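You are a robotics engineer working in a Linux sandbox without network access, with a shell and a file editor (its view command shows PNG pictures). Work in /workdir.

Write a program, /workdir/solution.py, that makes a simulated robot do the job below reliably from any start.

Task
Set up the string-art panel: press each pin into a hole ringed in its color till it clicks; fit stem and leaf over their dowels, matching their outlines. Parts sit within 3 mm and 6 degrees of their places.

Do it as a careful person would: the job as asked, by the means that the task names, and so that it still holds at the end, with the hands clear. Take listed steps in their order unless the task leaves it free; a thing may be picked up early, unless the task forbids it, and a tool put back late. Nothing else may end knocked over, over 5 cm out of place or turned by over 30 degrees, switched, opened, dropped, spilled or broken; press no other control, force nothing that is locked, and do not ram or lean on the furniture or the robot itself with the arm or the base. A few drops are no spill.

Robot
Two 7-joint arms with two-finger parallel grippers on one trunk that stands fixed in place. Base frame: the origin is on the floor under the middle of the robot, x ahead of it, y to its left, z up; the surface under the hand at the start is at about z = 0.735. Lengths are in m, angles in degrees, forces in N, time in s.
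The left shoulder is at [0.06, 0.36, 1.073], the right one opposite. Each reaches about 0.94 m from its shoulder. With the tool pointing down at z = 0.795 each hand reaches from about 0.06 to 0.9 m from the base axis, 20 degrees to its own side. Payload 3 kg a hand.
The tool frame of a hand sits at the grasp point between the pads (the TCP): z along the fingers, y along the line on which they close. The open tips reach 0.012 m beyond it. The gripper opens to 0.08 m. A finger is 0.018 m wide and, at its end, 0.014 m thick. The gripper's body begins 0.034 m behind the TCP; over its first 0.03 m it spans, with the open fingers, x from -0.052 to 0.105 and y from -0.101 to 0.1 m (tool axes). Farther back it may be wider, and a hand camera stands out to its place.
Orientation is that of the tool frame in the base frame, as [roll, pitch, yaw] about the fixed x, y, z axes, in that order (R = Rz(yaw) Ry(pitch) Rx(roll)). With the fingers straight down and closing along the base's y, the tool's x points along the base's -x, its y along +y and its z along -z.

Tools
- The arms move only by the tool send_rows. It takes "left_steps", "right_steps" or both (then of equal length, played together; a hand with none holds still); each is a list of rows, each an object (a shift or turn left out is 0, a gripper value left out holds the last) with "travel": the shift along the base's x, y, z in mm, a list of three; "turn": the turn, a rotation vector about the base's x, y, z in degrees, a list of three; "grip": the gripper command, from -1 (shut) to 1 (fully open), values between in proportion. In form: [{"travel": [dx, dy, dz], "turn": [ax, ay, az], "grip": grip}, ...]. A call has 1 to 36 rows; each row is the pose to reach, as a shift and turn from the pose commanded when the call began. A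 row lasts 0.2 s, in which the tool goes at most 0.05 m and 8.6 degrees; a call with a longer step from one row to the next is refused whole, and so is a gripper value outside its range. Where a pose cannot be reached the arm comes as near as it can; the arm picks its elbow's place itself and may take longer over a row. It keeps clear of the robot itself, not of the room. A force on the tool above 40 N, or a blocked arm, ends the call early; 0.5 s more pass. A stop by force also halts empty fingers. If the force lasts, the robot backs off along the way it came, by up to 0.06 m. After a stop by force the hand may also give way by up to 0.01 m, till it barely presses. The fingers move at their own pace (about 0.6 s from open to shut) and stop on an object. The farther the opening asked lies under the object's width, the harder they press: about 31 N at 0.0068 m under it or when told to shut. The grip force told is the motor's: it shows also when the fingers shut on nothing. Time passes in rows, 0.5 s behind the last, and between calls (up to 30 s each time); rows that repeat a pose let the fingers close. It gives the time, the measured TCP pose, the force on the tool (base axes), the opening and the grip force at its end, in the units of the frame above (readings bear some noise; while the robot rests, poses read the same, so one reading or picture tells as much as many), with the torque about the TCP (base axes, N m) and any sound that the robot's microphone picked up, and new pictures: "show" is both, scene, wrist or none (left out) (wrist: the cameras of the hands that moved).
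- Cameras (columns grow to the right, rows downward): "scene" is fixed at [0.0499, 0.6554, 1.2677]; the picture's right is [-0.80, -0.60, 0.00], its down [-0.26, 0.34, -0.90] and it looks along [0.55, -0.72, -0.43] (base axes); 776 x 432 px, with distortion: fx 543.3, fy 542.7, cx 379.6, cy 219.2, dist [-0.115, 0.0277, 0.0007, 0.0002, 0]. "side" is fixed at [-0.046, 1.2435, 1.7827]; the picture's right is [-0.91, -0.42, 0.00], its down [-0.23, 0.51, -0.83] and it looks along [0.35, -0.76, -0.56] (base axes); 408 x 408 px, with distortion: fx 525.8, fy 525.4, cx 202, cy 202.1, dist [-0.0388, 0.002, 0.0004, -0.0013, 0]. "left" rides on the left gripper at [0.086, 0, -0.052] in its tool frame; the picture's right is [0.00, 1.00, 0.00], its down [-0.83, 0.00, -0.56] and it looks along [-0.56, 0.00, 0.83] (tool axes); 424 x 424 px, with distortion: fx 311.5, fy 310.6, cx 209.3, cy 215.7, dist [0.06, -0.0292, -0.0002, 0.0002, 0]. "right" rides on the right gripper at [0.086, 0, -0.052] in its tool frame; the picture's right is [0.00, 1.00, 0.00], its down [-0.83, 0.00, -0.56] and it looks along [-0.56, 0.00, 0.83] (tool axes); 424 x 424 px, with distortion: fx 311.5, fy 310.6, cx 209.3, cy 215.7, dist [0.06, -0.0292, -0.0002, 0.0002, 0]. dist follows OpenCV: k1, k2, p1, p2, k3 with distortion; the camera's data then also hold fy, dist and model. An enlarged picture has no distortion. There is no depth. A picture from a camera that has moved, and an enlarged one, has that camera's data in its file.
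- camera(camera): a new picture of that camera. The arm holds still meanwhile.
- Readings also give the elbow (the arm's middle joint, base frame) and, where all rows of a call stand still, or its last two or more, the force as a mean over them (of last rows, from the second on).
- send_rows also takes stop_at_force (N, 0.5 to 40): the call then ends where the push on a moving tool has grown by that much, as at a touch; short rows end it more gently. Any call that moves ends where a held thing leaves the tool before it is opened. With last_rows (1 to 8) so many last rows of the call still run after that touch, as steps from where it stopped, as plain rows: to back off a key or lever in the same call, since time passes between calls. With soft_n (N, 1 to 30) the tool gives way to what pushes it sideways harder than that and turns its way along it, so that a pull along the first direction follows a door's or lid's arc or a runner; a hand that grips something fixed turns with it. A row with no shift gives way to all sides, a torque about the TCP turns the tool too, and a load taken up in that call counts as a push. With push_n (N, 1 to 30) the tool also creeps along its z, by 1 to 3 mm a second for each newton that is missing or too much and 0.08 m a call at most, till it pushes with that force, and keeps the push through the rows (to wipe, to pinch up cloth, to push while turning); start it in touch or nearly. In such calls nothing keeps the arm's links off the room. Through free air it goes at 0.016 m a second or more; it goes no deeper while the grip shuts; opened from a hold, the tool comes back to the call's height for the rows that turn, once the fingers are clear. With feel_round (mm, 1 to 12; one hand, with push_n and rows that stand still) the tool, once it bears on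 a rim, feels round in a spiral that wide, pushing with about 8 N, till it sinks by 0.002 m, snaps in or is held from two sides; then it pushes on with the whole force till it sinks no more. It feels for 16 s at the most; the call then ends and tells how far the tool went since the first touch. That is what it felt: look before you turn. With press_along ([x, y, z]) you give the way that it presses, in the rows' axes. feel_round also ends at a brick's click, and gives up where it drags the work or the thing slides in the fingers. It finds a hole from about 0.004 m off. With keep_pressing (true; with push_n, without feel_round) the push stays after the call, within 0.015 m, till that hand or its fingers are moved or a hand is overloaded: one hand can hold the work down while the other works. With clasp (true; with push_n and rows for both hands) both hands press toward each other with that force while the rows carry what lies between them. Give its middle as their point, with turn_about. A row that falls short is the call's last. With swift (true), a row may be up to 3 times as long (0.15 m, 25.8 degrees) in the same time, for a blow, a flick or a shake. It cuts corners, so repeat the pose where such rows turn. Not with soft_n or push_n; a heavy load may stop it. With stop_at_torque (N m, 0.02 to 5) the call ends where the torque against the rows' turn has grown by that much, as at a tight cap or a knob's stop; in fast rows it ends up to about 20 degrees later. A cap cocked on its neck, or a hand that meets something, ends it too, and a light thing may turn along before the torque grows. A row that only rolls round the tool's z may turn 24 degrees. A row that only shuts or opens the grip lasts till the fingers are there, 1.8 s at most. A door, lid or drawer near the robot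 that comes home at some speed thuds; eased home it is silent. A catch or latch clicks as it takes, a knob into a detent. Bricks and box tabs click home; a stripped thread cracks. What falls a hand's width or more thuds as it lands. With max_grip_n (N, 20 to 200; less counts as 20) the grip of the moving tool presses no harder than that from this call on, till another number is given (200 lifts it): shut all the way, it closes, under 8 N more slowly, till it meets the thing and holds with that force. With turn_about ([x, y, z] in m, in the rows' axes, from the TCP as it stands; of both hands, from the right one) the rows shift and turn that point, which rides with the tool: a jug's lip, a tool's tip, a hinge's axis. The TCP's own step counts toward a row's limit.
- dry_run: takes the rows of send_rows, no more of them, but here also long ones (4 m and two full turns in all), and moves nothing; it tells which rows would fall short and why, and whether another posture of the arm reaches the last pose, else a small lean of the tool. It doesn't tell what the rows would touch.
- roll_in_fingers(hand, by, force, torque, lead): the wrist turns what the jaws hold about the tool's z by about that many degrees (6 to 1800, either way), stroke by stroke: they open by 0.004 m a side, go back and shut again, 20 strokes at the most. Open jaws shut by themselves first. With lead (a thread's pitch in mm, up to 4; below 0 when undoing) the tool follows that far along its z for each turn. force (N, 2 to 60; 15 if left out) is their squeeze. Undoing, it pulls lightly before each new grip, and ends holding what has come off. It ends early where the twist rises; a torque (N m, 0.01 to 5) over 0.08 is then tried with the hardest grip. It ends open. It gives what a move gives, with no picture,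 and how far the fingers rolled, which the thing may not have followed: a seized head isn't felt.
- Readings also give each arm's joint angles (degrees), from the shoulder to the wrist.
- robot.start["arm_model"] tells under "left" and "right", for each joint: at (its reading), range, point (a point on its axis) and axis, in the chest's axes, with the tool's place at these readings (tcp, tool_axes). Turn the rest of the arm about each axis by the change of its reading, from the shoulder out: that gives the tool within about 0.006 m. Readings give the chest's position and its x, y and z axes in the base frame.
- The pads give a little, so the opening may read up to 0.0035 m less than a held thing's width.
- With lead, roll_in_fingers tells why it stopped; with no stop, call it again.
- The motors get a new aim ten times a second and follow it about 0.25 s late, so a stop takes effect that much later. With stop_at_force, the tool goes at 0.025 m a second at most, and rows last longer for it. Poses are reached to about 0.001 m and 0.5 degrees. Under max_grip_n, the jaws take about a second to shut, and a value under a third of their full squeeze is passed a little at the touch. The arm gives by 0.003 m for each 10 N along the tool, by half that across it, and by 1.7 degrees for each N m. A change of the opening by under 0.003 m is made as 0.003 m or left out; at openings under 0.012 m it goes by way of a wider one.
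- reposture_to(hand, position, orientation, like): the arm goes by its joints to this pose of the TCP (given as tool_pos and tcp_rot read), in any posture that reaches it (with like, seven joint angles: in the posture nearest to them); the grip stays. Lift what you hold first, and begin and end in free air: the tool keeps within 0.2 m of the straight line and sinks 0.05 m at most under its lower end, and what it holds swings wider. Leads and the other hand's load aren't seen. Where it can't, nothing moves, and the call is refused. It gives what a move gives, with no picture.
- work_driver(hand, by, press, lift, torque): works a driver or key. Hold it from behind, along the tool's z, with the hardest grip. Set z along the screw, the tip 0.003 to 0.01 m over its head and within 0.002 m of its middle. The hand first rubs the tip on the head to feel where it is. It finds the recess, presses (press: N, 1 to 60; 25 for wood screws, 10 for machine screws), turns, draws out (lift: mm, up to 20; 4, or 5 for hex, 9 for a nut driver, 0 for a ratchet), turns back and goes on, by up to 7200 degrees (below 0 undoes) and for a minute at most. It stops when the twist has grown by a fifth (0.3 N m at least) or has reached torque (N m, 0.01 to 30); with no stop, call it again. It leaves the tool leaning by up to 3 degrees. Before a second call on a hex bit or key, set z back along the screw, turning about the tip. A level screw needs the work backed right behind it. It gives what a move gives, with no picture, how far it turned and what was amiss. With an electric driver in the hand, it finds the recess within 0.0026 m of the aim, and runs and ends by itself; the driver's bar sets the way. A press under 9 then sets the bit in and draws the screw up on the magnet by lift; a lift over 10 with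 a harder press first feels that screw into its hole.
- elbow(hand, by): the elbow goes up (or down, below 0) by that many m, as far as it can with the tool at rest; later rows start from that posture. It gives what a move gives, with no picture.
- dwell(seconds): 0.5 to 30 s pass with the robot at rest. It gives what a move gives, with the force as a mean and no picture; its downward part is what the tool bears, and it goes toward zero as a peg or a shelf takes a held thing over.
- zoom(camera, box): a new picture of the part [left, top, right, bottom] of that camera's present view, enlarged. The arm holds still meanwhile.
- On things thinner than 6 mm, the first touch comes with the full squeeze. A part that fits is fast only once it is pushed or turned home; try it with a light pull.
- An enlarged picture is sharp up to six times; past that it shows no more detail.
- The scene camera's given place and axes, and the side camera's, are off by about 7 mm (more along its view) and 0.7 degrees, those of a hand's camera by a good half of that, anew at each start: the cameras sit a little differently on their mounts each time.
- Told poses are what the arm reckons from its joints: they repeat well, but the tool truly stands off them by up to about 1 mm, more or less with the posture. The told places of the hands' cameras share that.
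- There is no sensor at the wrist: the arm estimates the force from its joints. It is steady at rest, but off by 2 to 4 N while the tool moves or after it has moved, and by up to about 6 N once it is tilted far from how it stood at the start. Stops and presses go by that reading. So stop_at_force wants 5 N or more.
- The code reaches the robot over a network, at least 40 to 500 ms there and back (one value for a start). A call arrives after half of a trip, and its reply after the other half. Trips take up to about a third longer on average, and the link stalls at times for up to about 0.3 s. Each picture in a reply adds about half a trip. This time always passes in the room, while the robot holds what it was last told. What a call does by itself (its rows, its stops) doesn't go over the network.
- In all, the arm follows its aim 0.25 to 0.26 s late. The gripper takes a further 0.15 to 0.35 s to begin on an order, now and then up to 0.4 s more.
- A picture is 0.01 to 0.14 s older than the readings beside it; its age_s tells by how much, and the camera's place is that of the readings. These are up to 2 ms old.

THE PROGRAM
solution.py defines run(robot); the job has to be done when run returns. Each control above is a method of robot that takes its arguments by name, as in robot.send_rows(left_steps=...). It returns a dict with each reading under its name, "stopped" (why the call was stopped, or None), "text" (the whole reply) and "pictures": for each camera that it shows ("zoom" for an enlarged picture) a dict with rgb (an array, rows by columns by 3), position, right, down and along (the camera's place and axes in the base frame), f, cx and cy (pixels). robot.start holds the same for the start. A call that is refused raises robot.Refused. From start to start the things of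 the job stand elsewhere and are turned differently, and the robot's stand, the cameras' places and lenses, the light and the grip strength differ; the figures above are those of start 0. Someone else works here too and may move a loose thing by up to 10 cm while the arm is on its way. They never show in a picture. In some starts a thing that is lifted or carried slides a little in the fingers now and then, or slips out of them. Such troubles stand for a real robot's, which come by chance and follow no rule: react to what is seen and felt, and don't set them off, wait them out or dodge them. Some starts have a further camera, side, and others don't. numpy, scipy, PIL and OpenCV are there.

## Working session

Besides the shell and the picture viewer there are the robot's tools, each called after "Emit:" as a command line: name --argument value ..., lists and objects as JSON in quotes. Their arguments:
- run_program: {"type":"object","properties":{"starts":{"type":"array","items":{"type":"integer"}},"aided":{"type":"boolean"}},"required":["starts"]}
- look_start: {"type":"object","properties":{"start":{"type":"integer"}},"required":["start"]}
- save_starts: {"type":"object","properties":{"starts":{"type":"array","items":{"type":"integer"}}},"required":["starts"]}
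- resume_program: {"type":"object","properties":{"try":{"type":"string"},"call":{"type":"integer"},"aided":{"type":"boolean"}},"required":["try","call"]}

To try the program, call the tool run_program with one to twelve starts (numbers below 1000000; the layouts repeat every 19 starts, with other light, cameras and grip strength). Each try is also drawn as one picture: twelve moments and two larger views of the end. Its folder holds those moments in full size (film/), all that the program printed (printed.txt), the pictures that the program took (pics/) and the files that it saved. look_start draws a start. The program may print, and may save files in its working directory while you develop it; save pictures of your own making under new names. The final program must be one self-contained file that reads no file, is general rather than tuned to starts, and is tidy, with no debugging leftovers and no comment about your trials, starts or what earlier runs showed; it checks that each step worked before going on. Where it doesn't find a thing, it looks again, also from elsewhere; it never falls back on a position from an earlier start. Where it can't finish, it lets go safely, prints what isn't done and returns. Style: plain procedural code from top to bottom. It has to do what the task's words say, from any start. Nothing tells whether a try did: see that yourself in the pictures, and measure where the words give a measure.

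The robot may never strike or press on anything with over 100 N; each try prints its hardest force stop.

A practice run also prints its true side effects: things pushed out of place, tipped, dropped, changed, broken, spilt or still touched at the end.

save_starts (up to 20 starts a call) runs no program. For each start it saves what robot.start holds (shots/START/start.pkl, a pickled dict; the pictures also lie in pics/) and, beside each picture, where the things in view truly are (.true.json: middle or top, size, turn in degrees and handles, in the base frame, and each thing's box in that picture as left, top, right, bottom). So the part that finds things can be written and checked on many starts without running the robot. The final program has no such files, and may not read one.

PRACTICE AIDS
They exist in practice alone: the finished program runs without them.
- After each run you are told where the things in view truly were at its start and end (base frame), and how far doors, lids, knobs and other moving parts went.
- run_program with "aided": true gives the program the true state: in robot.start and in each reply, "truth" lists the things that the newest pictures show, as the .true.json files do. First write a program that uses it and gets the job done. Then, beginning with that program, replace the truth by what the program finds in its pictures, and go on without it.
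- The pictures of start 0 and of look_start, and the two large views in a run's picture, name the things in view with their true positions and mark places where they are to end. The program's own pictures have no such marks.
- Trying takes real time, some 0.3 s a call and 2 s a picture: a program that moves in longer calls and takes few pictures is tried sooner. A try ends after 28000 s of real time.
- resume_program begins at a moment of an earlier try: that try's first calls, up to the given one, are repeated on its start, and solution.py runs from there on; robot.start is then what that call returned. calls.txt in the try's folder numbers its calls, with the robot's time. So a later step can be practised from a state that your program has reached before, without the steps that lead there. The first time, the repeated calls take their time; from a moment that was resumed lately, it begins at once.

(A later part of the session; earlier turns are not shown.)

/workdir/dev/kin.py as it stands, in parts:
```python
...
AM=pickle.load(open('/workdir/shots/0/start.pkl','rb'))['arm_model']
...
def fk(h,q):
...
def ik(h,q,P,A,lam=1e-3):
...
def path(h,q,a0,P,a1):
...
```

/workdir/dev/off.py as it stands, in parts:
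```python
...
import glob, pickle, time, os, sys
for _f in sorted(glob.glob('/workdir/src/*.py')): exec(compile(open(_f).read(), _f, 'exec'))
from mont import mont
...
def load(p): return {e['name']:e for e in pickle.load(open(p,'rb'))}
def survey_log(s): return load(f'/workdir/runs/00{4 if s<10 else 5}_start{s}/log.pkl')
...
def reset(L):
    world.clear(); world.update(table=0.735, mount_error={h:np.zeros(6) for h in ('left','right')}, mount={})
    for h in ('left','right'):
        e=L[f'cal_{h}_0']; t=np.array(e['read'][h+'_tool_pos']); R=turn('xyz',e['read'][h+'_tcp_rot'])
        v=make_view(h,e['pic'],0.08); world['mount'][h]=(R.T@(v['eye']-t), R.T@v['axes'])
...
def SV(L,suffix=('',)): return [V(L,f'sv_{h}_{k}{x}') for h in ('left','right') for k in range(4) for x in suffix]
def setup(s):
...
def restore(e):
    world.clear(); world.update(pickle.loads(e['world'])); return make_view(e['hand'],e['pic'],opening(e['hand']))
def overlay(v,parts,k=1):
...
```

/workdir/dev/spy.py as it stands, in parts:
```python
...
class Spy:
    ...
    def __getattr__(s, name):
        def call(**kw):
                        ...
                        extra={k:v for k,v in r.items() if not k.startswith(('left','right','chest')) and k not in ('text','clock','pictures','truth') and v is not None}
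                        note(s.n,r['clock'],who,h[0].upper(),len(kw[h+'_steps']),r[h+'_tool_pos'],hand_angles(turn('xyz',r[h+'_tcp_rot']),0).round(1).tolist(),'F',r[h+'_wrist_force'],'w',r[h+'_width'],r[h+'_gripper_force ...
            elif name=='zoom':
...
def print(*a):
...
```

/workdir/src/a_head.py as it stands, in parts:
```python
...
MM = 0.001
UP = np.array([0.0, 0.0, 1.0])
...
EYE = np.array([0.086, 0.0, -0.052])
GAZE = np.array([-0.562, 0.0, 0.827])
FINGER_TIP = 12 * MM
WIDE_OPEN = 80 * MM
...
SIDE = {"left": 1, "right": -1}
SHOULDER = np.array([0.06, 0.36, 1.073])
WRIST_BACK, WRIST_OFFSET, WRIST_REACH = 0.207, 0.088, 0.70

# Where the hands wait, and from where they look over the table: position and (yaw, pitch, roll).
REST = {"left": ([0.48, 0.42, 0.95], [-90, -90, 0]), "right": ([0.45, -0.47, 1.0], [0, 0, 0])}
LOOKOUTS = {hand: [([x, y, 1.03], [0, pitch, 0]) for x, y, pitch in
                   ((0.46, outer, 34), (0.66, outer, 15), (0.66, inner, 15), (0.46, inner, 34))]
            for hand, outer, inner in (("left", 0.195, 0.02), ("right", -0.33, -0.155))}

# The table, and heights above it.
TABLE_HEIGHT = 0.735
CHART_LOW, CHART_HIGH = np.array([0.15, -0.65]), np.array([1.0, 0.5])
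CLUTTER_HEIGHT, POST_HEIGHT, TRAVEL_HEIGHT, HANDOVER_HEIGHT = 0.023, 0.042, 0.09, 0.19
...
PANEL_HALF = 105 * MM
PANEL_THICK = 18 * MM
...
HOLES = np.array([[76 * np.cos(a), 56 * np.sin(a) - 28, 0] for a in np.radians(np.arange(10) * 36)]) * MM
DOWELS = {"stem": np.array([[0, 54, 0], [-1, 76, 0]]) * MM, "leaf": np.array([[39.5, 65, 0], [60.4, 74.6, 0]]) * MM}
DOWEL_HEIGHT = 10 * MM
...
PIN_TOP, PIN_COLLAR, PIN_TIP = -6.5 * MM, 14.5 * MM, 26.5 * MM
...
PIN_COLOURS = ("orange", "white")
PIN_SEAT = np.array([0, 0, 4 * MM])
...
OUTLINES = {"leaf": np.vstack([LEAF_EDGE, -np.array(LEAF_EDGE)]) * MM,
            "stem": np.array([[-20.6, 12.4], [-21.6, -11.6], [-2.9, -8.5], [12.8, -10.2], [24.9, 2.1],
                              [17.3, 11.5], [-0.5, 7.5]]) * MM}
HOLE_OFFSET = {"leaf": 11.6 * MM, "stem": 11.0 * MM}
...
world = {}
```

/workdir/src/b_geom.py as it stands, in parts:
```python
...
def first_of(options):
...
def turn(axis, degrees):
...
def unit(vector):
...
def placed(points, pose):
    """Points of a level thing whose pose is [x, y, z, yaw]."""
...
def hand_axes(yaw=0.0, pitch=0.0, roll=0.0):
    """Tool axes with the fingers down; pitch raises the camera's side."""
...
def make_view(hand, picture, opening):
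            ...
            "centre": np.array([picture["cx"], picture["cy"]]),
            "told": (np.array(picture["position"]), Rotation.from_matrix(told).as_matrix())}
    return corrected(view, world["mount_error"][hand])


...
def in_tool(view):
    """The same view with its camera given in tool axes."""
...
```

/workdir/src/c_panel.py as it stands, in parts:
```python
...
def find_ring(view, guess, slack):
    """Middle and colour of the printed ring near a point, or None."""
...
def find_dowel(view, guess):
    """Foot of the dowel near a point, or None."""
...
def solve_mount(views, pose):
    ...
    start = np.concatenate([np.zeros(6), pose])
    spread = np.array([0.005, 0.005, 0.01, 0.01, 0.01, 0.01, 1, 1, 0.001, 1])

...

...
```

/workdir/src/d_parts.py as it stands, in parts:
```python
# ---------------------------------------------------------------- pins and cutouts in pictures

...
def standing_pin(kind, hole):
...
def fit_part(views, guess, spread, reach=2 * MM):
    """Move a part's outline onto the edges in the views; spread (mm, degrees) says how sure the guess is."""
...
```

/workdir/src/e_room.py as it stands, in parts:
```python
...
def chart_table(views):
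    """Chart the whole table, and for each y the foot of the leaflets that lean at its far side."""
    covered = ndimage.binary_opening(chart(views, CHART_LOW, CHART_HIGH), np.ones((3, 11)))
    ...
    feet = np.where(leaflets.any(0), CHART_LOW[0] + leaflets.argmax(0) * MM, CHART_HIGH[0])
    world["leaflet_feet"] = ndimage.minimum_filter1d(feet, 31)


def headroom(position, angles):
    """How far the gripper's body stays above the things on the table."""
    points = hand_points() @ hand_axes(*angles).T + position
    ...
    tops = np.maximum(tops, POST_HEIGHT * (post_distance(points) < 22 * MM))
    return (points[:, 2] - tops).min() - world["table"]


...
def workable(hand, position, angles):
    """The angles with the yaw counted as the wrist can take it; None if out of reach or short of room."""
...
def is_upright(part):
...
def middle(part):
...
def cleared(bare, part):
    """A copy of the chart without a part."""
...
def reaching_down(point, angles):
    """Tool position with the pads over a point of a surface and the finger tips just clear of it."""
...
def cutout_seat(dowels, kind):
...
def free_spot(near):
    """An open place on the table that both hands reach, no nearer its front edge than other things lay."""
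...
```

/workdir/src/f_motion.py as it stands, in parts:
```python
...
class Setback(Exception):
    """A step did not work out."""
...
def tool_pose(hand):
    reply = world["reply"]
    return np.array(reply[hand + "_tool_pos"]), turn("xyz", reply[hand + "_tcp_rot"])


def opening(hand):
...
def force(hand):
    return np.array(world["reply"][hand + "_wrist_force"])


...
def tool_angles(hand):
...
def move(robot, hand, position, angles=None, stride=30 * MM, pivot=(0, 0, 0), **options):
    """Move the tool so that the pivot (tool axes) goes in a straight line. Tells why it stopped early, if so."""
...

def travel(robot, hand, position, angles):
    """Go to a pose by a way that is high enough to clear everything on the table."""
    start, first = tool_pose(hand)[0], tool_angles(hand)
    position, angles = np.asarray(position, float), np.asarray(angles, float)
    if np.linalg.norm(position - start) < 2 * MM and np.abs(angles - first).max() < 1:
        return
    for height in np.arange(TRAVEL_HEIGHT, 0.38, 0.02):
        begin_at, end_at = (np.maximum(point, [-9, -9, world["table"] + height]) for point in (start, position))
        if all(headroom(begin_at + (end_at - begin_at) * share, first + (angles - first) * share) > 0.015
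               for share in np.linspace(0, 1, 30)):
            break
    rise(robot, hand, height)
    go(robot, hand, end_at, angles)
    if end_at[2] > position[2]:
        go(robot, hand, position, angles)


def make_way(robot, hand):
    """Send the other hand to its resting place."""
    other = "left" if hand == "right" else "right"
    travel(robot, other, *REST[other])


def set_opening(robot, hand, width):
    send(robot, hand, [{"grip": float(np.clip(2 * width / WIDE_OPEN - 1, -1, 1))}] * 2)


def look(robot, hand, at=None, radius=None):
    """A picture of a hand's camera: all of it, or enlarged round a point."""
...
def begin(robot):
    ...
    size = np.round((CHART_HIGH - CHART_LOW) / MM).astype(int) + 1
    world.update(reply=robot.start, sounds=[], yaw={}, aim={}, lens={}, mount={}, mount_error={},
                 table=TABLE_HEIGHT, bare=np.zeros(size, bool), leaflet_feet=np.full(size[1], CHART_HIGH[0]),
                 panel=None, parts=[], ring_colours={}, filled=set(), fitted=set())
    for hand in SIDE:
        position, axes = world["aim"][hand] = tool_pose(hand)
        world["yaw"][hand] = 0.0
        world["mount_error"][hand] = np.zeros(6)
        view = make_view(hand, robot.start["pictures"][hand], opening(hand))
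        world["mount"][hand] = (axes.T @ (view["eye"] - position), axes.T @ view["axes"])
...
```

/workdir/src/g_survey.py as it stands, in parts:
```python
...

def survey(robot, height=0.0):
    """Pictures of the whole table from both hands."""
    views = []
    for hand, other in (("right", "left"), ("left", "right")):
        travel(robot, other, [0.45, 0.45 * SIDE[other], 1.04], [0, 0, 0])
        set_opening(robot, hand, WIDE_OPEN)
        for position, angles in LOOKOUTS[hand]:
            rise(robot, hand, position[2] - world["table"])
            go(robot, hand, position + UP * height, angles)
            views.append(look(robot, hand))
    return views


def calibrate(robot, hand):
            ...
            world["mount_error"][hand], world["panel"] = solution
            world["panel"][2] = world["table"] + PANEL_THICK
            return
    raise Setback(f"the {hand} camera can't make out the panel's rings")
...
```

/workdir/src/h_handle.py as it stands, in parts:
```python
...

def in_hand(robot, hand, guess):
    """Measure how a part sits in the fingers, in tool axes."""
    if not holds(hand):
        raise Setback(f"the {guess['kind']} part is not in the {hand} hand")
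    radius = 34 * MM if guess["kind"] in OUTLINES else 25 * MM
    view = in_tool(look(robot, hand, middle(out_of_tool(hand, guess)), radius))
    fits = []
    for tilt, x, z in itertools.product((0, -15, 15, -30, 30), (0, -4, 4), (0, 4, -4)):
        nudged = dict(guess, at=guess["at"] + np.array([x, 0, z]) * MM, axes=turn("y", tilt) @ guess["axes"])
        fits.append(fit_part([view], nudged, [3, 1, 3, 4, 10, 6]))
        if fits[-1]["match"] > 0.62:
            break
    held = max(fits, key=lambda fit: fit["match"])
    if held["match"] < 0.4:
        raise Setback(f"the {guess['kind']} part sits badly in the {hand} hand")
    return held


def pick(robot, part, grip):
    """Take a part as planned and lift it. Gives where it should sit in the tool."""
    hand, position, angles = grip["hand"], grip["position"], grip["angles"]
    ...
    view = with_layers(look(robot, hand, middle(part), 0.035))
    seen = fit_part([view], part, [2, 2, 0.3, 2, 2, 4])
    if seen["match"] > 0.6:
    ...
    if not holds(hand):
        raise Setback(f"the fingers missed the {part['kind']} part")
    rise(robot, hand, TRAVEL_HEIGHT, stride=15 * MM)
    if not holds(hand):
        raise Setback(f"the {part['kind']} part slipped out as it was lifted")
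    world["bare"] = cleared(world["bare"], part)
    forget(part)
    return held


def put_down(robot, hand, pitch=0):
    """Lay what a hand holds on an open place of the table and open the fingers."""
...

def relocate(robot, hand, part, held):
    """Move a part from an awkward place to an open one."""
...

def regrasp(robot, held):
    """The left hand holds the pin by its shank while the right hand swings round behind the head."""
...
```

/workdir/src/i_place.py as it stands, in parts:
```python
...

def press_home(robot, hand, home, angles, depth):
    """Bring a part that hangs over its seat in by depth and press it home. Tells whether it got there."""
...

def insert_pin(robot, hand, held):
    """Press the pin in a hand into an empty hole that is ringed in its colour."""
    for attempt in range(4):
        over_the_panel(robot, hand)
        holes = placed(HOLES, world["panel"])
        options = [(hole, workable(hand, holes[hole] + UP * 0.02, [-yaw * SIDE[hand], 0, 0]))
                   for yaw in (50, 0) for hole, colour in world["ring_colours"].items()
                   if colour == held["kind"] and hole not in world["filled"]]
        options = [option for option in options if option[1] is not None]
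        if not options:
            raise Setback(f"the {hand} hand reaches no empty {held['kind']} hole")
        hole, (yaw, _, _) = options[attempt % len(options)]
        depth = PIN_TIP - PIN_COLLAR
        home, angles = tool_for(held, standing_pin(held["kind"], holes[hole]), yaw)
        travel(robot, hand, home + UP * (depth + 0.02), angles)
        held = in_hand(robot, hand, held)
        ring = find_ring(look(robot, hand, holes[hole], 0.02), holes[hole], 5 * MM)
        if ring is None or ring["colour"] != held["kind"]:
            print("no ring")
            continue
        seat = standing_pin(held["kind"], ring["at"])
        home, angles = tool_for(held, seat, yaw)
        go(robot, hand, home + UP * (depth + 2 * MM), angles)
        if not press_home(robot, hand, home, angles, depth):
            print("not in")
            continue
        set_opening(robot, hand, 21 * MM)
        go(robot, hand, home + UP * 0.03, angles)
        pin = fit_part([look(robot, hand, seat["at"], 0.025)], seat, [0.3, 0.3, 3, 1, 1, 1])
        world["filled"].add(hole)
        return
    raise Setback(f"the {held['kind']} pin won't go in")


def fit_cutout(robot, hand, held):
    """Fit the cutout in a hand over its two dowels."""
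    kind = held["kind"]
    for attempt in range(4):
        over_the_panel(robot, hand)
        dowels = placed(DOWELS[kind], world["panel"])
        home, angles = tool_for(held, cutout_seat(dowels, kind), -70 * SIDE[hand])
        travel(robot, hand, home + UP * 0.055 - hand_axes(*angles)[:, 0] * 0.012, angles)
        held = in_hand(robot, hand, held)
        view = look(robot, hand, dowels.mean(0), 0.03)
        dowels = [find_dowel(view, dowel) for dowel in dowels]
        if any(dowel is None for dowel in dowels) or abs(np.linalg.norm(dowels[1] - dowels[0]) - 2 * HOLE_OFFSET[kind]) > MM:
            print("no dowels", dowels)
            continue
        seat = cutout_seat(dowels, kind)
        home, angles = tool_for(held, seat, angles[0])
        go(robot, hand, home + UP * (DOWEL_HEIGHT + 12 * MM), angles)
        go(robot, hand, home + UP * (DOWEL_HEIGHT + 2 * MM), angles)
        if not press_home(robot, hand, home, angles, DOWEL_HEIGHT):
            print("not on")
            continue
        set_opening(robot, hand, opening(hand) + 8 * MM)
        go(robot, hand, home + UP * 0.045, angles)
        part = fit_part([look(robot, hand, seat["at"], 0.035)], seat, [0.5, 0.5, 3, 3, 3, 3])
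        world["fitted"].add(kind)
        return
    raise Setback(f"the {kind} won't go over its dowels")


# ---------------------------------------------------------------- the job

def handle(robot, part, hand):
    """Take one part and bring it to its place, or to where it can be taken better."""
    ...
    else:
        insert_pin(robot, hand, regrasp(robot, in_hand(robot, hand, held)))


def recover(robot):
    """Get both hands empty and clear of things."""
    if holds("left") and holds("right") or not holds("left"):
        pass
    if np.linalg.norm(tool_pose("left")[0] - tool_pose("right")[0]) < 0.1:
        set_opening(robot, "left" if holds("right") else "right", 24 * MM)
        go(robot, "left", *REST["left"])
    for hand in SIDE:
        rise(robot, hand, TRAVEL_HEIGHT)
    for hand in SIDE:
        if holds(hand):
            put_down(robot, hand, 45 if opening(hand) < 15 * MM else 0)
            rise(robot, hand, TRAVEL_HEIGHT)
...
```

```bash
cd /workdir && cat > dev/ed.py <<'EOF'
import re,glob
def _find(pattern):
    hits=[p for p in sorted(glob.glob('/workdir/src/*.py')) if pattern in open(p).read()]
    assert len(hits)==1,(pattern,hits); return hits[0]
def sub(old,new):
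    p=_find(old); s=open(p).read(); assert s.count(old)==1,old; open(p,'w').write(s.replace(old,new))
def fn(name,new):
    "replace a whole top-level function"
    p=_find(f'def {name}('); s=open(p).read(); a=s.index(f'def {name}('); m=re.search(r'\n\n\n|\n\Z',s[a:]); b=a+m.end()
    tail='\n\n\n' if m.group()!='\n' else '\n'
    open(p,'w').write(s[:a]+(new.strip('\n')+tail if new.strip() else '')+s[b:])
EOF
cd dev && python3 - <<'EOF'
from ed import *
sub('''REST = {"left": ([0.48, 0.42, 0.95], [-90, -90, 0]), "right": ([0.45, -0.47, 1.0], [0, 0, 0])}
''','''REST = {"left": ([0.46, 0.40, 0.98], [-90, 0, 0]), "right": ([0.40, -0.41, 1.04], [0, 0, 0])}
''')
sub('''
# The table, and heights''','''VISE = [-90, -90, 0]

# The table, and heights''')
sub('''"told": (np.array(picture["position"]), Rotation''','''"told": (picture["position"] + UP * world["rise"][hand], Rotation''')
sub('''    return np.array(reply[hand + "_tool_pos"]), turn''','''    return reply[hand + "_tool_pos"] + UP * world["rise"][hand], turn''')
import glob
for p in glob.glob('../src/*.py'):
    s=open(p).read(); open(p,'w').write(s.replace('world["rise"]','world["height_error"]'))
sub('''mount={}, mount_error={},
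''','''mount={}, mount_error={}, height_error={},
''')
sub('''panel=None, parts=[],''','''wall=CHART_LOW[1], panel=None, parts=[], carried=None,''')
sub('''        position, axes = world["aim"][hand] = tool_pose(hand)
        world["yaw"][hand] = 0.0
        world["mount_error"][hand] = np.zeros(6)
''','''        world["yaw"][hand] = world["height_error"][hand] = 0.0
        world["mount_error"][hand] = np.zeros(6)
        position, axes = world["aim"][hand] = tool_pose(hand)
''')
sub('''1, 1, 0.001, 1])''','''1, 1, 0.003, 1])''')
sub('''            world["panel"][2] = world["table"] + PANEL_THICK
''','''            error = world["table"] + PANEL_THICK - world["panel"][2]
            world["height_error"][hand] += error
            world["panel"][2] += error
            world["aim"][hand][0][2] += error
''')
sub('''    """Chart the whole table, and for each y the foot of the leaflets that lean at its far side."""''','''    """Chart the table, the wall at its right edge, and for each y the foot of the leaflets at its far side."""''')
sub('''minimum_filter1d(feet, 31)
''','''minimum_filter1d(feet, 31)
    world["wall"] = CHART_LOW[1] + (world["bare"].sum(0) > 100).argmax() * MM
''')
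sub('''    return (points[:, 2] - tops).min() - world["table"]''','''    return min((points[:, 2] - tops).min() - world["table"], points[:, 1].min() - world["wall"])''')
sub('''"""How far the gripper's body stays above the things on the table."""''','''"""How far the gripper's body stays above the things on the table and off the wall."""''')
fn('send','''
def note_reply(hand, reply):
    world["reply"] = reply
    world["yaw"][hand] = tool_angles(hand)[0]
    world["sounds"].append(str(reply.get("heard")))
    return reply


def send(robot, hand, rows, **options):
    return note_reply(hand, robot.send_rows(**{hand + "_steps": rows}, **options))
''')
fn('travel','''
def travel(robot, hand, position, angles):
    """Go to a pose by a way that is high enough to clear everything on the table."""
    if tool_angles(hand)[1] < -45:
        go(robot, hand, tool_pose(hand)[0], [world["yaw"][hand], 0, 0])
    start, first = tool_pose(hand)[0], tool_angles(hand)
    position, angles = np.asarray(position, float), np.asarray(angles, float)
    for height in np.arange(TRAVEL_HEIGHT, 0.38, 0.02):
        begin_at, end_at = (np.maximum(point, [-9, -9, world["table"] + height]) for point in (start, position))
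        if all(headroom(begin_at + (end_at - begin_at) * share, first + (angles - first) * share) > 0.015
               for share in np.linspace(0, 1, 30)):
            break
    rise(robot, hand, height)
    go(robot, hand, end_at, angles)
    if end_at[2] > position[2]:
        go(robot, hand, position, angles)


def tuck_elbow(robot, hand):
    """Elbows drift outward as the arms work: bring one back up and in, away from the wall."""
    joints = np.array(world["reply"][hand + "_joint angles"])
    drift = joints[2] - TUCKED
    if abs(drift) > 10:
        position, orientation = (world["reply"][hand + name] for name in ("_tool_pos", "_tcp_rot"))
        like = (joints + drift * np.array([1, 0, -1, 0, 0, 0, 0])).tolist()
        note_reply(hand, robot.reposture_to(hand=hand, position=position, orientation=orientation, like=like))
        world["aim"][hand] = tool_pose(hand)
''')
sub('''WRIST_BACK, WRIST_OFFSET, WRIST_REACH = 0.207, 0.088, 0.70
''','''WRIST_BACK, WRIST_OFFSET, WRIST_REACH = 0.207, 0.088, 0.70
TUCKED = -14.0
''')
fn('make_way','''
def park(robot, hand):
    position, angles = REST[hand]
    if np.linalg.norm(tool_pose(hand)[0] - position) > 5 * MM:
        travel(robot, hand, position, angles)
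        tuck_elbow(robot, hand)


def make_way(robot, hand):
    park(robot, "left" if hand == "right" else "right")
''')
fn('survey','''
def survey(robot, height=0.0):
    """Pictures of the whole table from both hands."""
    views = []
    for hand in ("right", "left"):
        make_way(robot, hand)
        set_opening(robot, hand, WIDE_OPEN)
        for position, angles in LOOKOUTS[hand]:
            travel(robot, hand, position + UP * height, angles)
            views.append(look(robot, hand))
    return views
''')
fn('in_hand','''
def in_hand(robot, hand, guess):
    """Measure how a part sits in the fingers, in tool axes."""
    if not holds(hand):
        raise Setback(f"the {guess['kind']} part is not in the {hand} hand")
    radius = 34 * MM if guess["kind"] in OUTLINES else 25 * MM
    view = in_tool(look(robot, hand, middle(out_of_tool(hand, guess)), radius))
    across = np.cross(unit(guess["at"] - view["eye"]), [0, 1, 0])
    fits = []
    for tilts, shifts in (((-9, 0, 9), range(-3, 4)), (range(-45, 46, 9), range(-10, 11, 2))):
        for tilt, shift, reach in itertools.product(tilts, shifts, (0.75 * MM, 2 * MM)):
            nudged = dict(guess, at=guess["at"] + across * shift * MM, axes=turn("y", tilt) @ guess["axes"])
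            fits.append(fit_part([view], nudged, [5, 1, 5, 4, 10, 6], reach))
        held = max(fits, key=lambda fit: fit["match"])
        if held["match"] > 0.7:
            break
    if held["match"] < 0.45:
        raise Setback(f"the {guess['kind']} part sits badly in the {hand} hand")
    return held
''')
sub('''seen = fit_part([view], part, [2, 2, 0.3, 2, 2, 4])''','''seen = fit_part([view], part, [2, 2, 0.5, 6, 6, 4])''')
sub('''        raise Setback(f"the fingers missed the {part['kind']} part")
    rise(robot, hand, TRAVEL_HEIGHT, stride=15 * MM)
    if not holds(hand):
        raise Setback(f"the {part['kind']} part slipped out as it was lifted")
    world["bare"] = cleared(world["bare"], part)
    forget(part)
    return held
''','''        raise Setback(f"the fingers missed the {part['kind']} part")
    forget(part)
    world["bare"] = cleared(world["bare"], part)
    world["carried"] = dict(part, pitch=45 if is_upright(part) else angles[1])
    rise(robot, hand, TRAVEL_HEIGHT, stride=15 * MM)
    if not holds(hand):
        raise Setback(f"the {part['kind']} part slipped out as it was lifted")
    return held
''')
fn('put_down','''
def put_down(robot, hand):
    """Lay the carried part on an open place of the table."""
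    make_way(robot, hand)
    part = world["carried"]
    spot = free_spot(tool_pose(hand)[0])
    options = ([world["yaw"][hand] + swing, part["pitch"], 0] for swing in sorted(range(-180, 180, 15), key=abs))
    angles = first_of(workable(hand, reaching_down(spot, angles) + UP * 0.02, angles) for angles in options)
    angles = [0, 0, 0] if angles is None else angles
    travel(robot, hand, reaching_down(spot, angles) + UP * 0.04, angles)
    move(robot, hand, reaching_down(spot, angles), angles, stop_at_force=6)
    set_opening(robot, hand, max(opening(hand) + 10 * MM, 24 * MM))
    world["carried"] = None
    world["parts"].append(dict(part, at=spot + UP * 7 * MM, floor=spot[2], belief=5,
                               axes=turn("y", 90 * (part["kind"] in PIN_COLOURS))))
    rise(robot, hand, TRAVEL_HEIGHT)
''')
fn('relocate','')
fn('regrasp','''
def on_shank(held):
    """Where the left tool has to be to grip the shank of the pin in the right hand."""
    pin, vise = out_of_tool("right", held), hand_axes(*VISE)
    across, _, along = np.abs(vise.T @ pin["axes"][:, 2])
    depth = max(PIN_COLLAR + 1.5 * MM, 14 * MM - held["at"] @ held["axes"][:, 2])
    return pin["at"] + pin["axes"][:, 2] * (depth + 9 * MM * (across + along)) - vise[:, 2] * 3 * MM


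def regrasp(robot, held):
    """The left hand holds the pin by its shank while the right hand swings round behind the head."""
    meeting = np.array([max(0.5, world["panel"][0] - 0.03), -0.05, world["table"] + HANDOVER_HEIGHT])
    travel(robot, "right", meeting, [90, -5, 0])
    tuck_elbow(robot, "right")
    angles = [90, -5 - max(swing_of(held), 0), 0]
    if swing_of(held) > 0:
        go(robot, "right", meeting, angles)
    if abs(opening("left") - 24 * MM) > 2 * MM:
        set_opening(robot, "left", 24 * MM)
    if tool_angles("left")[1] > -85:
        go(robot, "left", REST["left"][0], VISE)
    go(robot, "left", on_shank(held) + [0, 0.035, 0], VISE, stride=45 * MM)
    held = in_hand(robot, "right", held)
    go(robot, "left", on_shank(held), VISE, stride=12 * MM)
    set_opening(robot, "left", 0)
    if not holds("left"):
        raise Setback("the left hand missed the pin's shank")
    pin = out_of_tool("right", held)
    world["carried"]["pitch"] = 45
    set_opening(robot, "right", 24 * MM)
    angles = [90, angles[1] + swing_of(held), 0]
    go(robot, "right", pin["at"] - hand_axes(*angles) @ PIN_SEAT, angles, pivot=PIN_SEAT)
    set_opening(robot, "right", 0)
    if abs(opening("right") - 13 * MM) > 2.5 * MM:
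        raise Setback("the right hand missed the pin's head")
    set_opening(robot, "left", 24 * MM)
    go(robot, "left", REST["left"][0], VISE, stride=45 * MM)
    return into_tool("right", pin)
''')
fn('press_home','''
def height_over(hand, position):
    return tool_pose(hand)[0][2] - position[2]


def lower_in(robot, hand, home, angles, depth):
    """Lower a part that hangs over its seat by depth, feeling for the way if need be. Tells whether it went in."""
    move(robot, hand, home, angles, stride=2 * MM, stop_at_force=7)
    if height_over(hand, home) > depth - 3 * MM:
        send(robot, hand, [{"travel": [0, 0, 0]}] * 4, push_n=9, feel_round=2.5, press_along=[0, 0, -1])
        world["aim"][hand] = tool_pose(hand)
    return height_over(hand, home) < depth - 3 * MM


def clicked():
    return any("snap" in sound or "click" in sound for sound in world["sounds"])


def press_pin(robot, hand, seat, yaw):
    """Let go of a pin that stands in its hole and press on its head till it clicks. Tells whether it is home."""
    home = seat["at"] + UP * (FINGER_TIP - PIN_TOP)
    set_opening(robot, hand, 21 * MM)
    go(robot, hand, tool_pose(hand)[0] * [1, 1, 0] + UP * (home[2] + 11 * MM))
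    set_opening(robot, hand, 0)
    for overshoot in (3, 5.5, 7.5, 12):
        stopped = move(robot, hand, home - UP * overshoot * MM, [yaw, 0, 0], stride=2.5 * MM)
        seated = clicked() or height_over(hand, home) < 1.2 * MM
        if seated or stopped:
            break
    go(robot, hand, home + UP * 0.02, stride=10 * MM)
    return seated
''')
fn('insert_pin','''
def insert_pin(robot, hand, held):
    """Press the pin in a hand into an empty hole that is ringed in its colour."""
    depth = PIN_TIP - PIN_COLLAR
    for attempt in range(4):
        over_the_panel(robot, hand)
        holes = placed(HOLES, world["panel"])
        options = [(hole, workable(hand, holes[hole] + UP * 0.02, [-yaw * SIDE[hand], 0, 0]))
                   for yaw in (50, 0) for hole, colour in world["ring_colours"].items()
                   if colour == held["kind"] and hole not in world["filled"]]
        options = [option for option in options if option[1] is not None]
        if not options:
            raise Setback(f"the {hand} hand reaches no empty {held['kind']} hole")
        hole, (yaw, _, _) = options[attempt % len(options)]
        home, angles = tool_for(held, standing_pin(held["kind"], holes[hole]), yaw)
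        travel(robot, hand, home + UP * (depth + 0.024), angles)
        ring = find_ring(look(robot, hand, holes[hole], 0.02), holes[hole], 5 * MM)
        held = in_hand(robot, hand, held)
        if ring is None or ring["colour"] != held["kind"]:
            continue
        seat = standing_pin(held["kind"], ring["at"])
        home, angles = tool_for(held, seat, yaw)
        go(robot, hand, home + UP * (depth + 3 * MM), angles)
        world["sounds"].clear()
        if lower_in(robot, hand, home + UP * 3 * MM, angles, depth - 3 * MM):
            world["carried"] = None
            if not press_pin(robot, hand, seat, yaw):
                raise Setback(f"the {held['kind']} pin did not click")
            fit_part([look(robot, hand, seat["at"], 0.025)], seat, [0.3, 0.3, 3, 1, 1, 1])
            world["filled"].add(hole)
            return
    raise Setback(f"the {held['kind']} pin won't go in")
''')
fn('fit_cutout','''
def fit_cutout(robot, hand, held):
    """Fit the cutout in a hand over its two dowels."""
    kind = held["kind"]
    for _ in range(4):
        over_the_panel(robot, hand)
        dowels = placed(DOWELS[kind], world["panel"])
        home, angles = tool_for(held, cutout_seat(dowels, kind), -70 * SIDE[hand])
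        travel(robot, hand, home + UP * 0.055 - hand_axes(*angles)[:, 0] * 0.012, angles)
        view = look(robot, hand, dowels.mean(0), 0.03)
        held = in_hand(robot, hand, held)
        dowels = [dowel for dowel in (find_dowel(view, guess) for guess in dowels) if dowel is not None]
        if len(dowels) < 2 or abs(np.linalg.norm(dowels[1] - dowels[0]) - 2 * HOLE_OFFSET[kind]) > MM:
            continue
        seat = cutout_seat(dowels, kind)
        home, angles = tool_for(held, seat, angles[0])
        go(robot, hand, home + UP * (DOWEL_HEIGHT + 14 * MM), angles)
        go(robot, hand, home + UP * (DOWEL_HEIGHT + 3 * MM), angles)
        if lower_in(robot, hand, home, angles, DOWEL_HEIGHT):
            here = tool_pose(hand)[0] * [1, 1, 0] + UP * home[2]
            for overshoot in (2, 5, 8):
                if move(robot, hand, here - UP * overshoot * MM, stride=2 * MM) or height_over(hand, home) < MM:
                    break
            move(robot, hand, here, stride=3 * MM)
            set_opening(robot, hand, opening(hand) + 8 * MM)
            world["carried"] = None
            go(robot, hand, here + UP * 0.045)
            fit_part([look(robot, hand, seat["at"], 0.035)], seat, [0.5, 0.5, 3, 3, 3, 3])
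            world["fitted"].add(kind)
            return
    raise Setback(f"the {kind} won't go over its dowels")
''')
sub('''        relocate(robot, hand, part, held)''','''        put_down(robot, hand)''')
sub('''regrasp(robot, in_hand(robot, hand, held))''','''regrasp(robot, held)''')
fn('recover','''
def recover(robot):
    """Get both hands empty and clear of things."""
    if tool_angles("left")[1] < -45 and tool_pose("left")[0][1] < REST["left"][0][1] - 0.01:
        set_opening(robot, "left" if holds("right") else "right", 24 * MM)
        go(robot, "left", REST["left"][0], VISE)
    for hand in SIDE:
        rise(robot, hand, TRAVEL_HEIGHT)
    for hand in SIDE:
        if holds(hand) and world["carried"]:
            put_down(robot, hand)
''')
EOF
cat > fake.py <<'EOF'
# kinematic dry run of the whole job with a fake robot: elbow excursions and joint limits
from kin import *
import off
from t13 import like
class Fake:
    Refused=RuntimeError
    def __init__(s,st):
        s.q={h:np.array(st[h+'_joint angles']) for h in SIDE}; s.cmd={h:fk(h,s.q[h])[:2] for h in SIDE}; s.w={h:0.08 for h in SIDE}; s.f={h:0 for h in SIDE}
        s.start=dict(s.reply(),pictures=st['pictures']); s.worst={}; s.calls=0; s.rows=0; s.tucks=0
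    def reply(s):
        r={'stopped':None,'heard':'snap'}
        for h in SIDE:
            p,a=fk(h,s.q[h])[:2]; r.update({h+'_tool_pos':p.tolist(),h+'_tcp_rot':Rotation.from_matrix(a).as_euler('xyz',degrees=True).tolist(),h+'_width':s.w[h],h+'_gripper_force':s.f[h],h+'_joint angles':s.q[h].tolist(),h+'_wrist_force':[0,0,0]})
        return r
    def rec(s,k,v):
        if k not in s.worst or v<s.worst[k][0]:
            import traceback; s.worst[k]=(round(float(v),3),'/'.join([f.name for f in traceback.extract_stack()][1:-4]),s.q['left' if k[0]=='l' else 'right'].round().astype(int).tolist())
    def send_rows(s,**kw):
        s.calls+=1
        for h in SIDE:
            p0,a0=s.cmd[h]
            for r in kw.get(h+'_steps',[]):
                s.rows+=1
                s.cmd[h]=(p0+np.array(r.get('travel',[0,0,0]))*MM,Rotation.from_rotvec(r.get('turn',[0,0,0]),degrees=True).as_matrix()@a0)
                q0=s.q[h]; s.q[h],e=ik(h,s.q[h],*s.cmd[h],lam=1e-4); pts=fk(h,s.q[h])[3]; lo,hi=np.array(AM[h]['range']).T
                if h=='right': s.rec('r wall',min(pts[2:,1])-0.08-world['wall'])
                s.rec(h[0]+' limit',np.minimum(s.q[h]-lo,hi-s.q[h]).min()); s.rec(h[0]+' jump',-np.abs(s.q[h]-q0).max()); s.rec(h[0]+' in',(pts[2:4,1]*SIDE[h]).min())
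                if 'grip' in r:
                    w=(r['grip']+1)*0.04; s.w[h]=max(w,0.013); s.f[h]=30*(w<0.01)
        return s.reply()
    def reposture_to(s,hand,position,orientation,like):
        import t13; s.tucks+=1; s.cmd[hand]=(np.array(position),turn('xyz',orientation)); s.q[hand]=t13.like(hand,like,*s.cmd[hand]); return s.reply()
import warnings; warnings.simplefilter('ignore')
real={k:getattr(off,k) for k in dir(off)}
for lay in [int(a) for a in sys.argv[1:]] or range(19):
    for k,v in real.items(): setattr(off,k,v)
    L=setup(lay); keep=dict(world); st=pickle.load(open(f'/workdir/shots/{lay}/start.pkl','rb')); R=Fake(st); begin(R)
    world.update(panel=keep['panel'],mount_error=keep['mount_error']); world['nearest']=world['panel'][0]-PANEL_HALF
    cache=f'/tmp/stock{lay}.pkl'
    if not os.path.exists(cache):
        vs=SV(L); track_panel(*vs); take_stock(vs); pickle.dump({k:world[k] for k in ('bare','parts','leaflet_feet','wall','nearest','ring_colours')},open(cache,'wb'))
    world.update(pickle.load(open(cache,'rb')))
    off.look=lambda *a:None; off.with_layers=lambda v:v; off.track_panel=lambda *a:True; off.in_hand=lambda r,h,g:g
    off.fit_part=lambda v,g,*a:dict(g,match=1); off.solve_mount=lambda v,p:(np.zeros(6),p); off.find_dowel=lambda v,g:g
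    off.find_ring=lambda v,g,s:{'at':g,'colour':world['carried']['kind']}
    off.inspect=lambda r,h,p:hover(r,h,middle(p),0.24,-40*SIDE[h])
    survey(R)
    for h in SIDE: calibrate(R,h)
    for kinds in (PIN_COLOURS,['stem'],['leaf']):
        while set(kinds)&set(wanted()):
            part,hand=next_part(kinds)
            if part is None: break
            try: handle(R,part,hand)
            except Setback as e: print('  setback',e,R.q); recover(R)
            if world['parts'] and world['parts'][-1]['belief']==5: print('  moved',part['kind'],part['at'].round(3),world['parts'][-1]['at'].round(3))
    print(lay,wanted(),'calls',R.calls,'rows',R.rows,'tucks',R.tucks,{k:v[0] for k,v in R.worst.items()})
    for k,v in R.worst.items():
        if v[0]<{'wall':0.04,'limit':8,'jump':-25,'in':0.15}[k[2:]]: print('    ',k,v)
EOF
sed -i "s/world.update(table=0.735,/world.update(height_error={'left':0,'right':0}, table=0.735,/" off.py
sed -i "s/world.clear(); world.update(pickle.loads(e\['world'\]))/world.clear(); world['height_error']={'left':0,'right':0}; world.update(pickle.loads(e['world']))/" off.py
export OMP_NUM_THREADS=1 OPENBLAS_NUM_THREADS=1; (python3 fake.py 0 1 2 3 4 5 6 7 8 9 > /tmp/f1.txt 2>&1 &  python3 fake.py 10 11 12 13 14 15 16 17 18 > /tmp/f2.txt 2>&1; wait); cat /tmp/f1.txt /tmp/f2.txt | cut -c1-250
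```

```text
  moved white [0.704 0.025 0.742] [0.412 0.015 0.742]
  moved orange [0.733 0.01  0.742] [0.412 0.015 0.742]
  moved orange [0.477 0.142 0.742] [0.412 0.015 0.742]
0 [] calls 374 rows 2136 tucks 4 {'l limit': 18.75, 'l jump': -9.164, 'l in': 0.201, 'r wall': 0.073, 'r limit': 1.546, 'r jump': -19.376, 'r in': 0.107}
     r limit (1.546, 'handle/pick/travel/go', [36, 85, -10, 8, 1, 100, -40])
     r in (0.107, 'handle/pick', [65, 51, -21, 67, 19, 89, 4])
  moved white [ 0.648 -0.051  0.742] [ 0.478 -0.236  0.742]
  moved white [ 0.632 -0.27   0.742] [ 0.478 -0.236  0.742]
1 [] calls 352 rows 2015 tucks 6 {'l limit': 18.109, 'l jump': -9.142, 'l in': 0.204, 'r wall': 0.075, 'r limit': 5.997, 'r jump': -19.677, 'r in': 0.093}
     r limit (5.997, 'handle/pick/travel/go', [59, 0, -29, 168, -1, 12, -18])
     r in (0.093, 'handle/<lambda>/hover/travel/go', [65, 52, -8, 62, 14, 89, 16])
Traceback (most recent call last):
  File "/workdir/dev/fake.py", line 48, in <module>
    for h in SIDE: calibrate(R,h)
                   ~~~~~~~~~^^^^^
  File "/workdir/src/g_survey.py", line 21, in calibrate
    travel(robot, hand, world["panel"][:3] - hand_axes(*angles) @ (EYE + GAZE * distance), angles)
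    ~~~~~~^^^^^^^^^^^^^^^^^^^^^^^^^^^^^^^^^^^^^^^^^^^^^^^^^^^^^^^^^^^^^^^^^^^^^^^^^^^^^^^^^^^^^^^^
  File "/workdir/src/f_motion.py", line 98, in travel
    go(robot, hand, end_at, angles)
    ~~^^^^^^^^^^^^^^^^^^^^^^^^^^^^^
  File "/workdir/src/f_motion.py", line 76, in go
    raise Setback(f"the {hand} hand fell short ({stopped})")
off.Setback: the left hand fell short (None)
Traceback (most recent call last):
  File "/workdir/dev/fake.py", line 48, in <module>
    for h in SIDE: calibrate(R,h)
                   ~~~~~~~~~^^^^^
  File "/workdir/src/g_survey.py", line 21, in calibrate
    travel(robot, hand, world["panel"][:3] - hand_axes(*angles) @ (EYE + GAZE * distance), angles)
    ~~~~~~^^^^^^^^^^^^^^^^^^^^^^^^^^^^^^^^^^^^^^^^^^^^^^^^^^^^^^^^^^^^^^^^^^^^^^^^^^^^^^^^^^^^^^^^
  File "/workdir/src/f_motion.py", line 98, in travel
    go(robot, hand, end_at, angles)
    ~~^^^^^^^^^^^^^^^^^^^^^^^^^^^^^
  File "/workdir/src/f_motion.py", line 76, in go
    raise Setback(f"the {hand} hand fell short ({stopped})")
off.Setback: the left hand fell short (None)
```

```bash
cd /workdir/dev && python3 - <<'EOF'
from kin import *
for s in (2,3,10,11,18):
    L=survey_log(s)
    print(s,[(np.round(L[k]['read']['left_tool_pos'],2).tolist(),int(L[k]['read']['left_joint angles'][3]),int(L[k]['read']['left_joint angles'][6])) for k in L if k.startswith('cal_left')])
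    setup(s)
    for yaw, pitch, distance in ((0, 20, 0.26), (-50, 0, 0.24), (0, 0, 0.19), (70, 10, 0.24), (35, 10, 0.28)):
        a=[-yaw,pitch,0]; P=world["panel"][:3] - hand_axes(*a) @ (EYE + GAZE * distance)
        Q=path('left',[20,14,-10,112,0,54,12],[0,0,0],P,a); print('   ',P.round(2),Q[-1].round(),np.linalg.norm(fk('left',Q[-1])[0]-P).round(4))
EOF
```

```text
2 [([0.6, -0.14, 0.93], 49, 42), ([0.58, -0.14, 0.86], 83, 48), ([0.59, -0.12, 0.91], 73, -17), ([0.57, -0.18, 0.9], 77, 97)]
    [ 0.62 -0.14  0.93] [37. 70.  5. 27.  8. 99. 39.] 0.0019
    [ 0.59 -0.18  0.9 ] [49. 48. -6. 72.  5. 61. 93.] 0.0
    [ 0.6  -0.14  0.86] [43. 47. -0. 79.  0. 54. 43.] 0.0
    [ 0.61 -0.12  0.91] [ 38.  49.   7.  67. -10.  73. -23.] 0.0
    [ 0.59 -0.12  0.94] [39. 43.  5. 72. -2. 75.  8.] 0.0
3 [([0.54, -0.22, 0.93], 26, 44), ([0.52, -0.23, 0.86], 73, 43), ([0.53, -0.2, 0.9], 63, -20), ([0.51, -0.26, 0.9], 64, 94)]
    [ 0.56 -0.22  0.93] [42. 70. 12. 27.  4. 97. 48.] 0.015
    [ 0.53 -0.26  0.9 ] [ 55.  55.  -4.  59.   3.  66. 101.] 0.0
    [ 0.54 -0.22  0.86] [50. 52.  1. 70. -1. 58. 51.] 0.0
    [ 0.55 -0.2   0.91] [ 45.  56.   9.  55. -11.  79. -17.] 0.0
    [ 0.53 -0.2   0.94] [45. 49.  7. 62. -3. 79. 16.] 0.0
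10 [([0.64, -0.11, 0.93], 32, 38), ([0.63, -0.14, 0.86], 70, 45), ([0.64, -0.12, 0.91], 54, -22), ([0.62, -0.18, 0.9], 61, 93)]
    [ 0.67 -0.14  0.93] [ 35.  79.  13.  10.  -1. 107.  39.] 0.049
    [ 0.64 -0.18  0.9 ] [46. 59. -7. 53.  6. 69. 91.] 0.0
    [ 0.65 -0.14  0.86] [41. 56. -1. 63.  1. 61. 40.] 0.0
    [ 0.66 -0.12  0.91] [ 37.  63.   6.  41. -10.  84. -28.] 0.0
    [ 0.64 -0.12  0.94] [37. 55.  4. 51. -2. 84.  5.] 0.0
11 [([0.65, -0.09, 0.93], 30, 37), ([0.65, -0.13, 0.86], 66, 43), ([0.66, -0.11, 0.91], 48, -24), ([0.64, -0.16, 0.9], 57, 92)]
    [ 0.69 -0.13  0.93] [ 32.  77.  14.  15.  -3. 105.  38.] 0.055
    [ 0.66 -0.16  0.9 ] [45. 61. -7. 48.  7. 71. 89.] 0.0
    [ 0.67 -0.13  0.86] [40. 58. -1. 59.  1. 62. 38.] 0.0
    [ 0.68 -0.11  0.91] [ 37.  71.   4.  27.  -9.  90. -31.] 0.0013
    [ 0.66 -0.1   0.94] [36. 58.  3. 45. -2. 87.  4.] 0.0
18 [([0.64, -0.12, 0.94], 26, 39), ([0.64, -0.17, 0.86], 54, 45), ([0.64, -0.16, 0.89], 24, -9), ([0.63, -0.21, 0.9], 38, 94)]
    [ 0.68 -0.17  0.93] [ 35.  78.  17.  15.  -5. 104.  42.] 0.0745
    [ 0.65 -0.21  0.9 ] [45. 73. -3. 27.  3. 80. 94.] 0.011
    [ 0.66 -0.17  0.86] [42. 67. -1. 43.  1. 70. 42.] 0.0
    [ 0.67 -0.15  0.91] [ 42.  76.  -2.  19.  -3.  94. -29.] 0.0235
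    [ 0.64 -0.15  0.94] [40. 68.  3. 27. -1. 95.  6.] 0.0114
```

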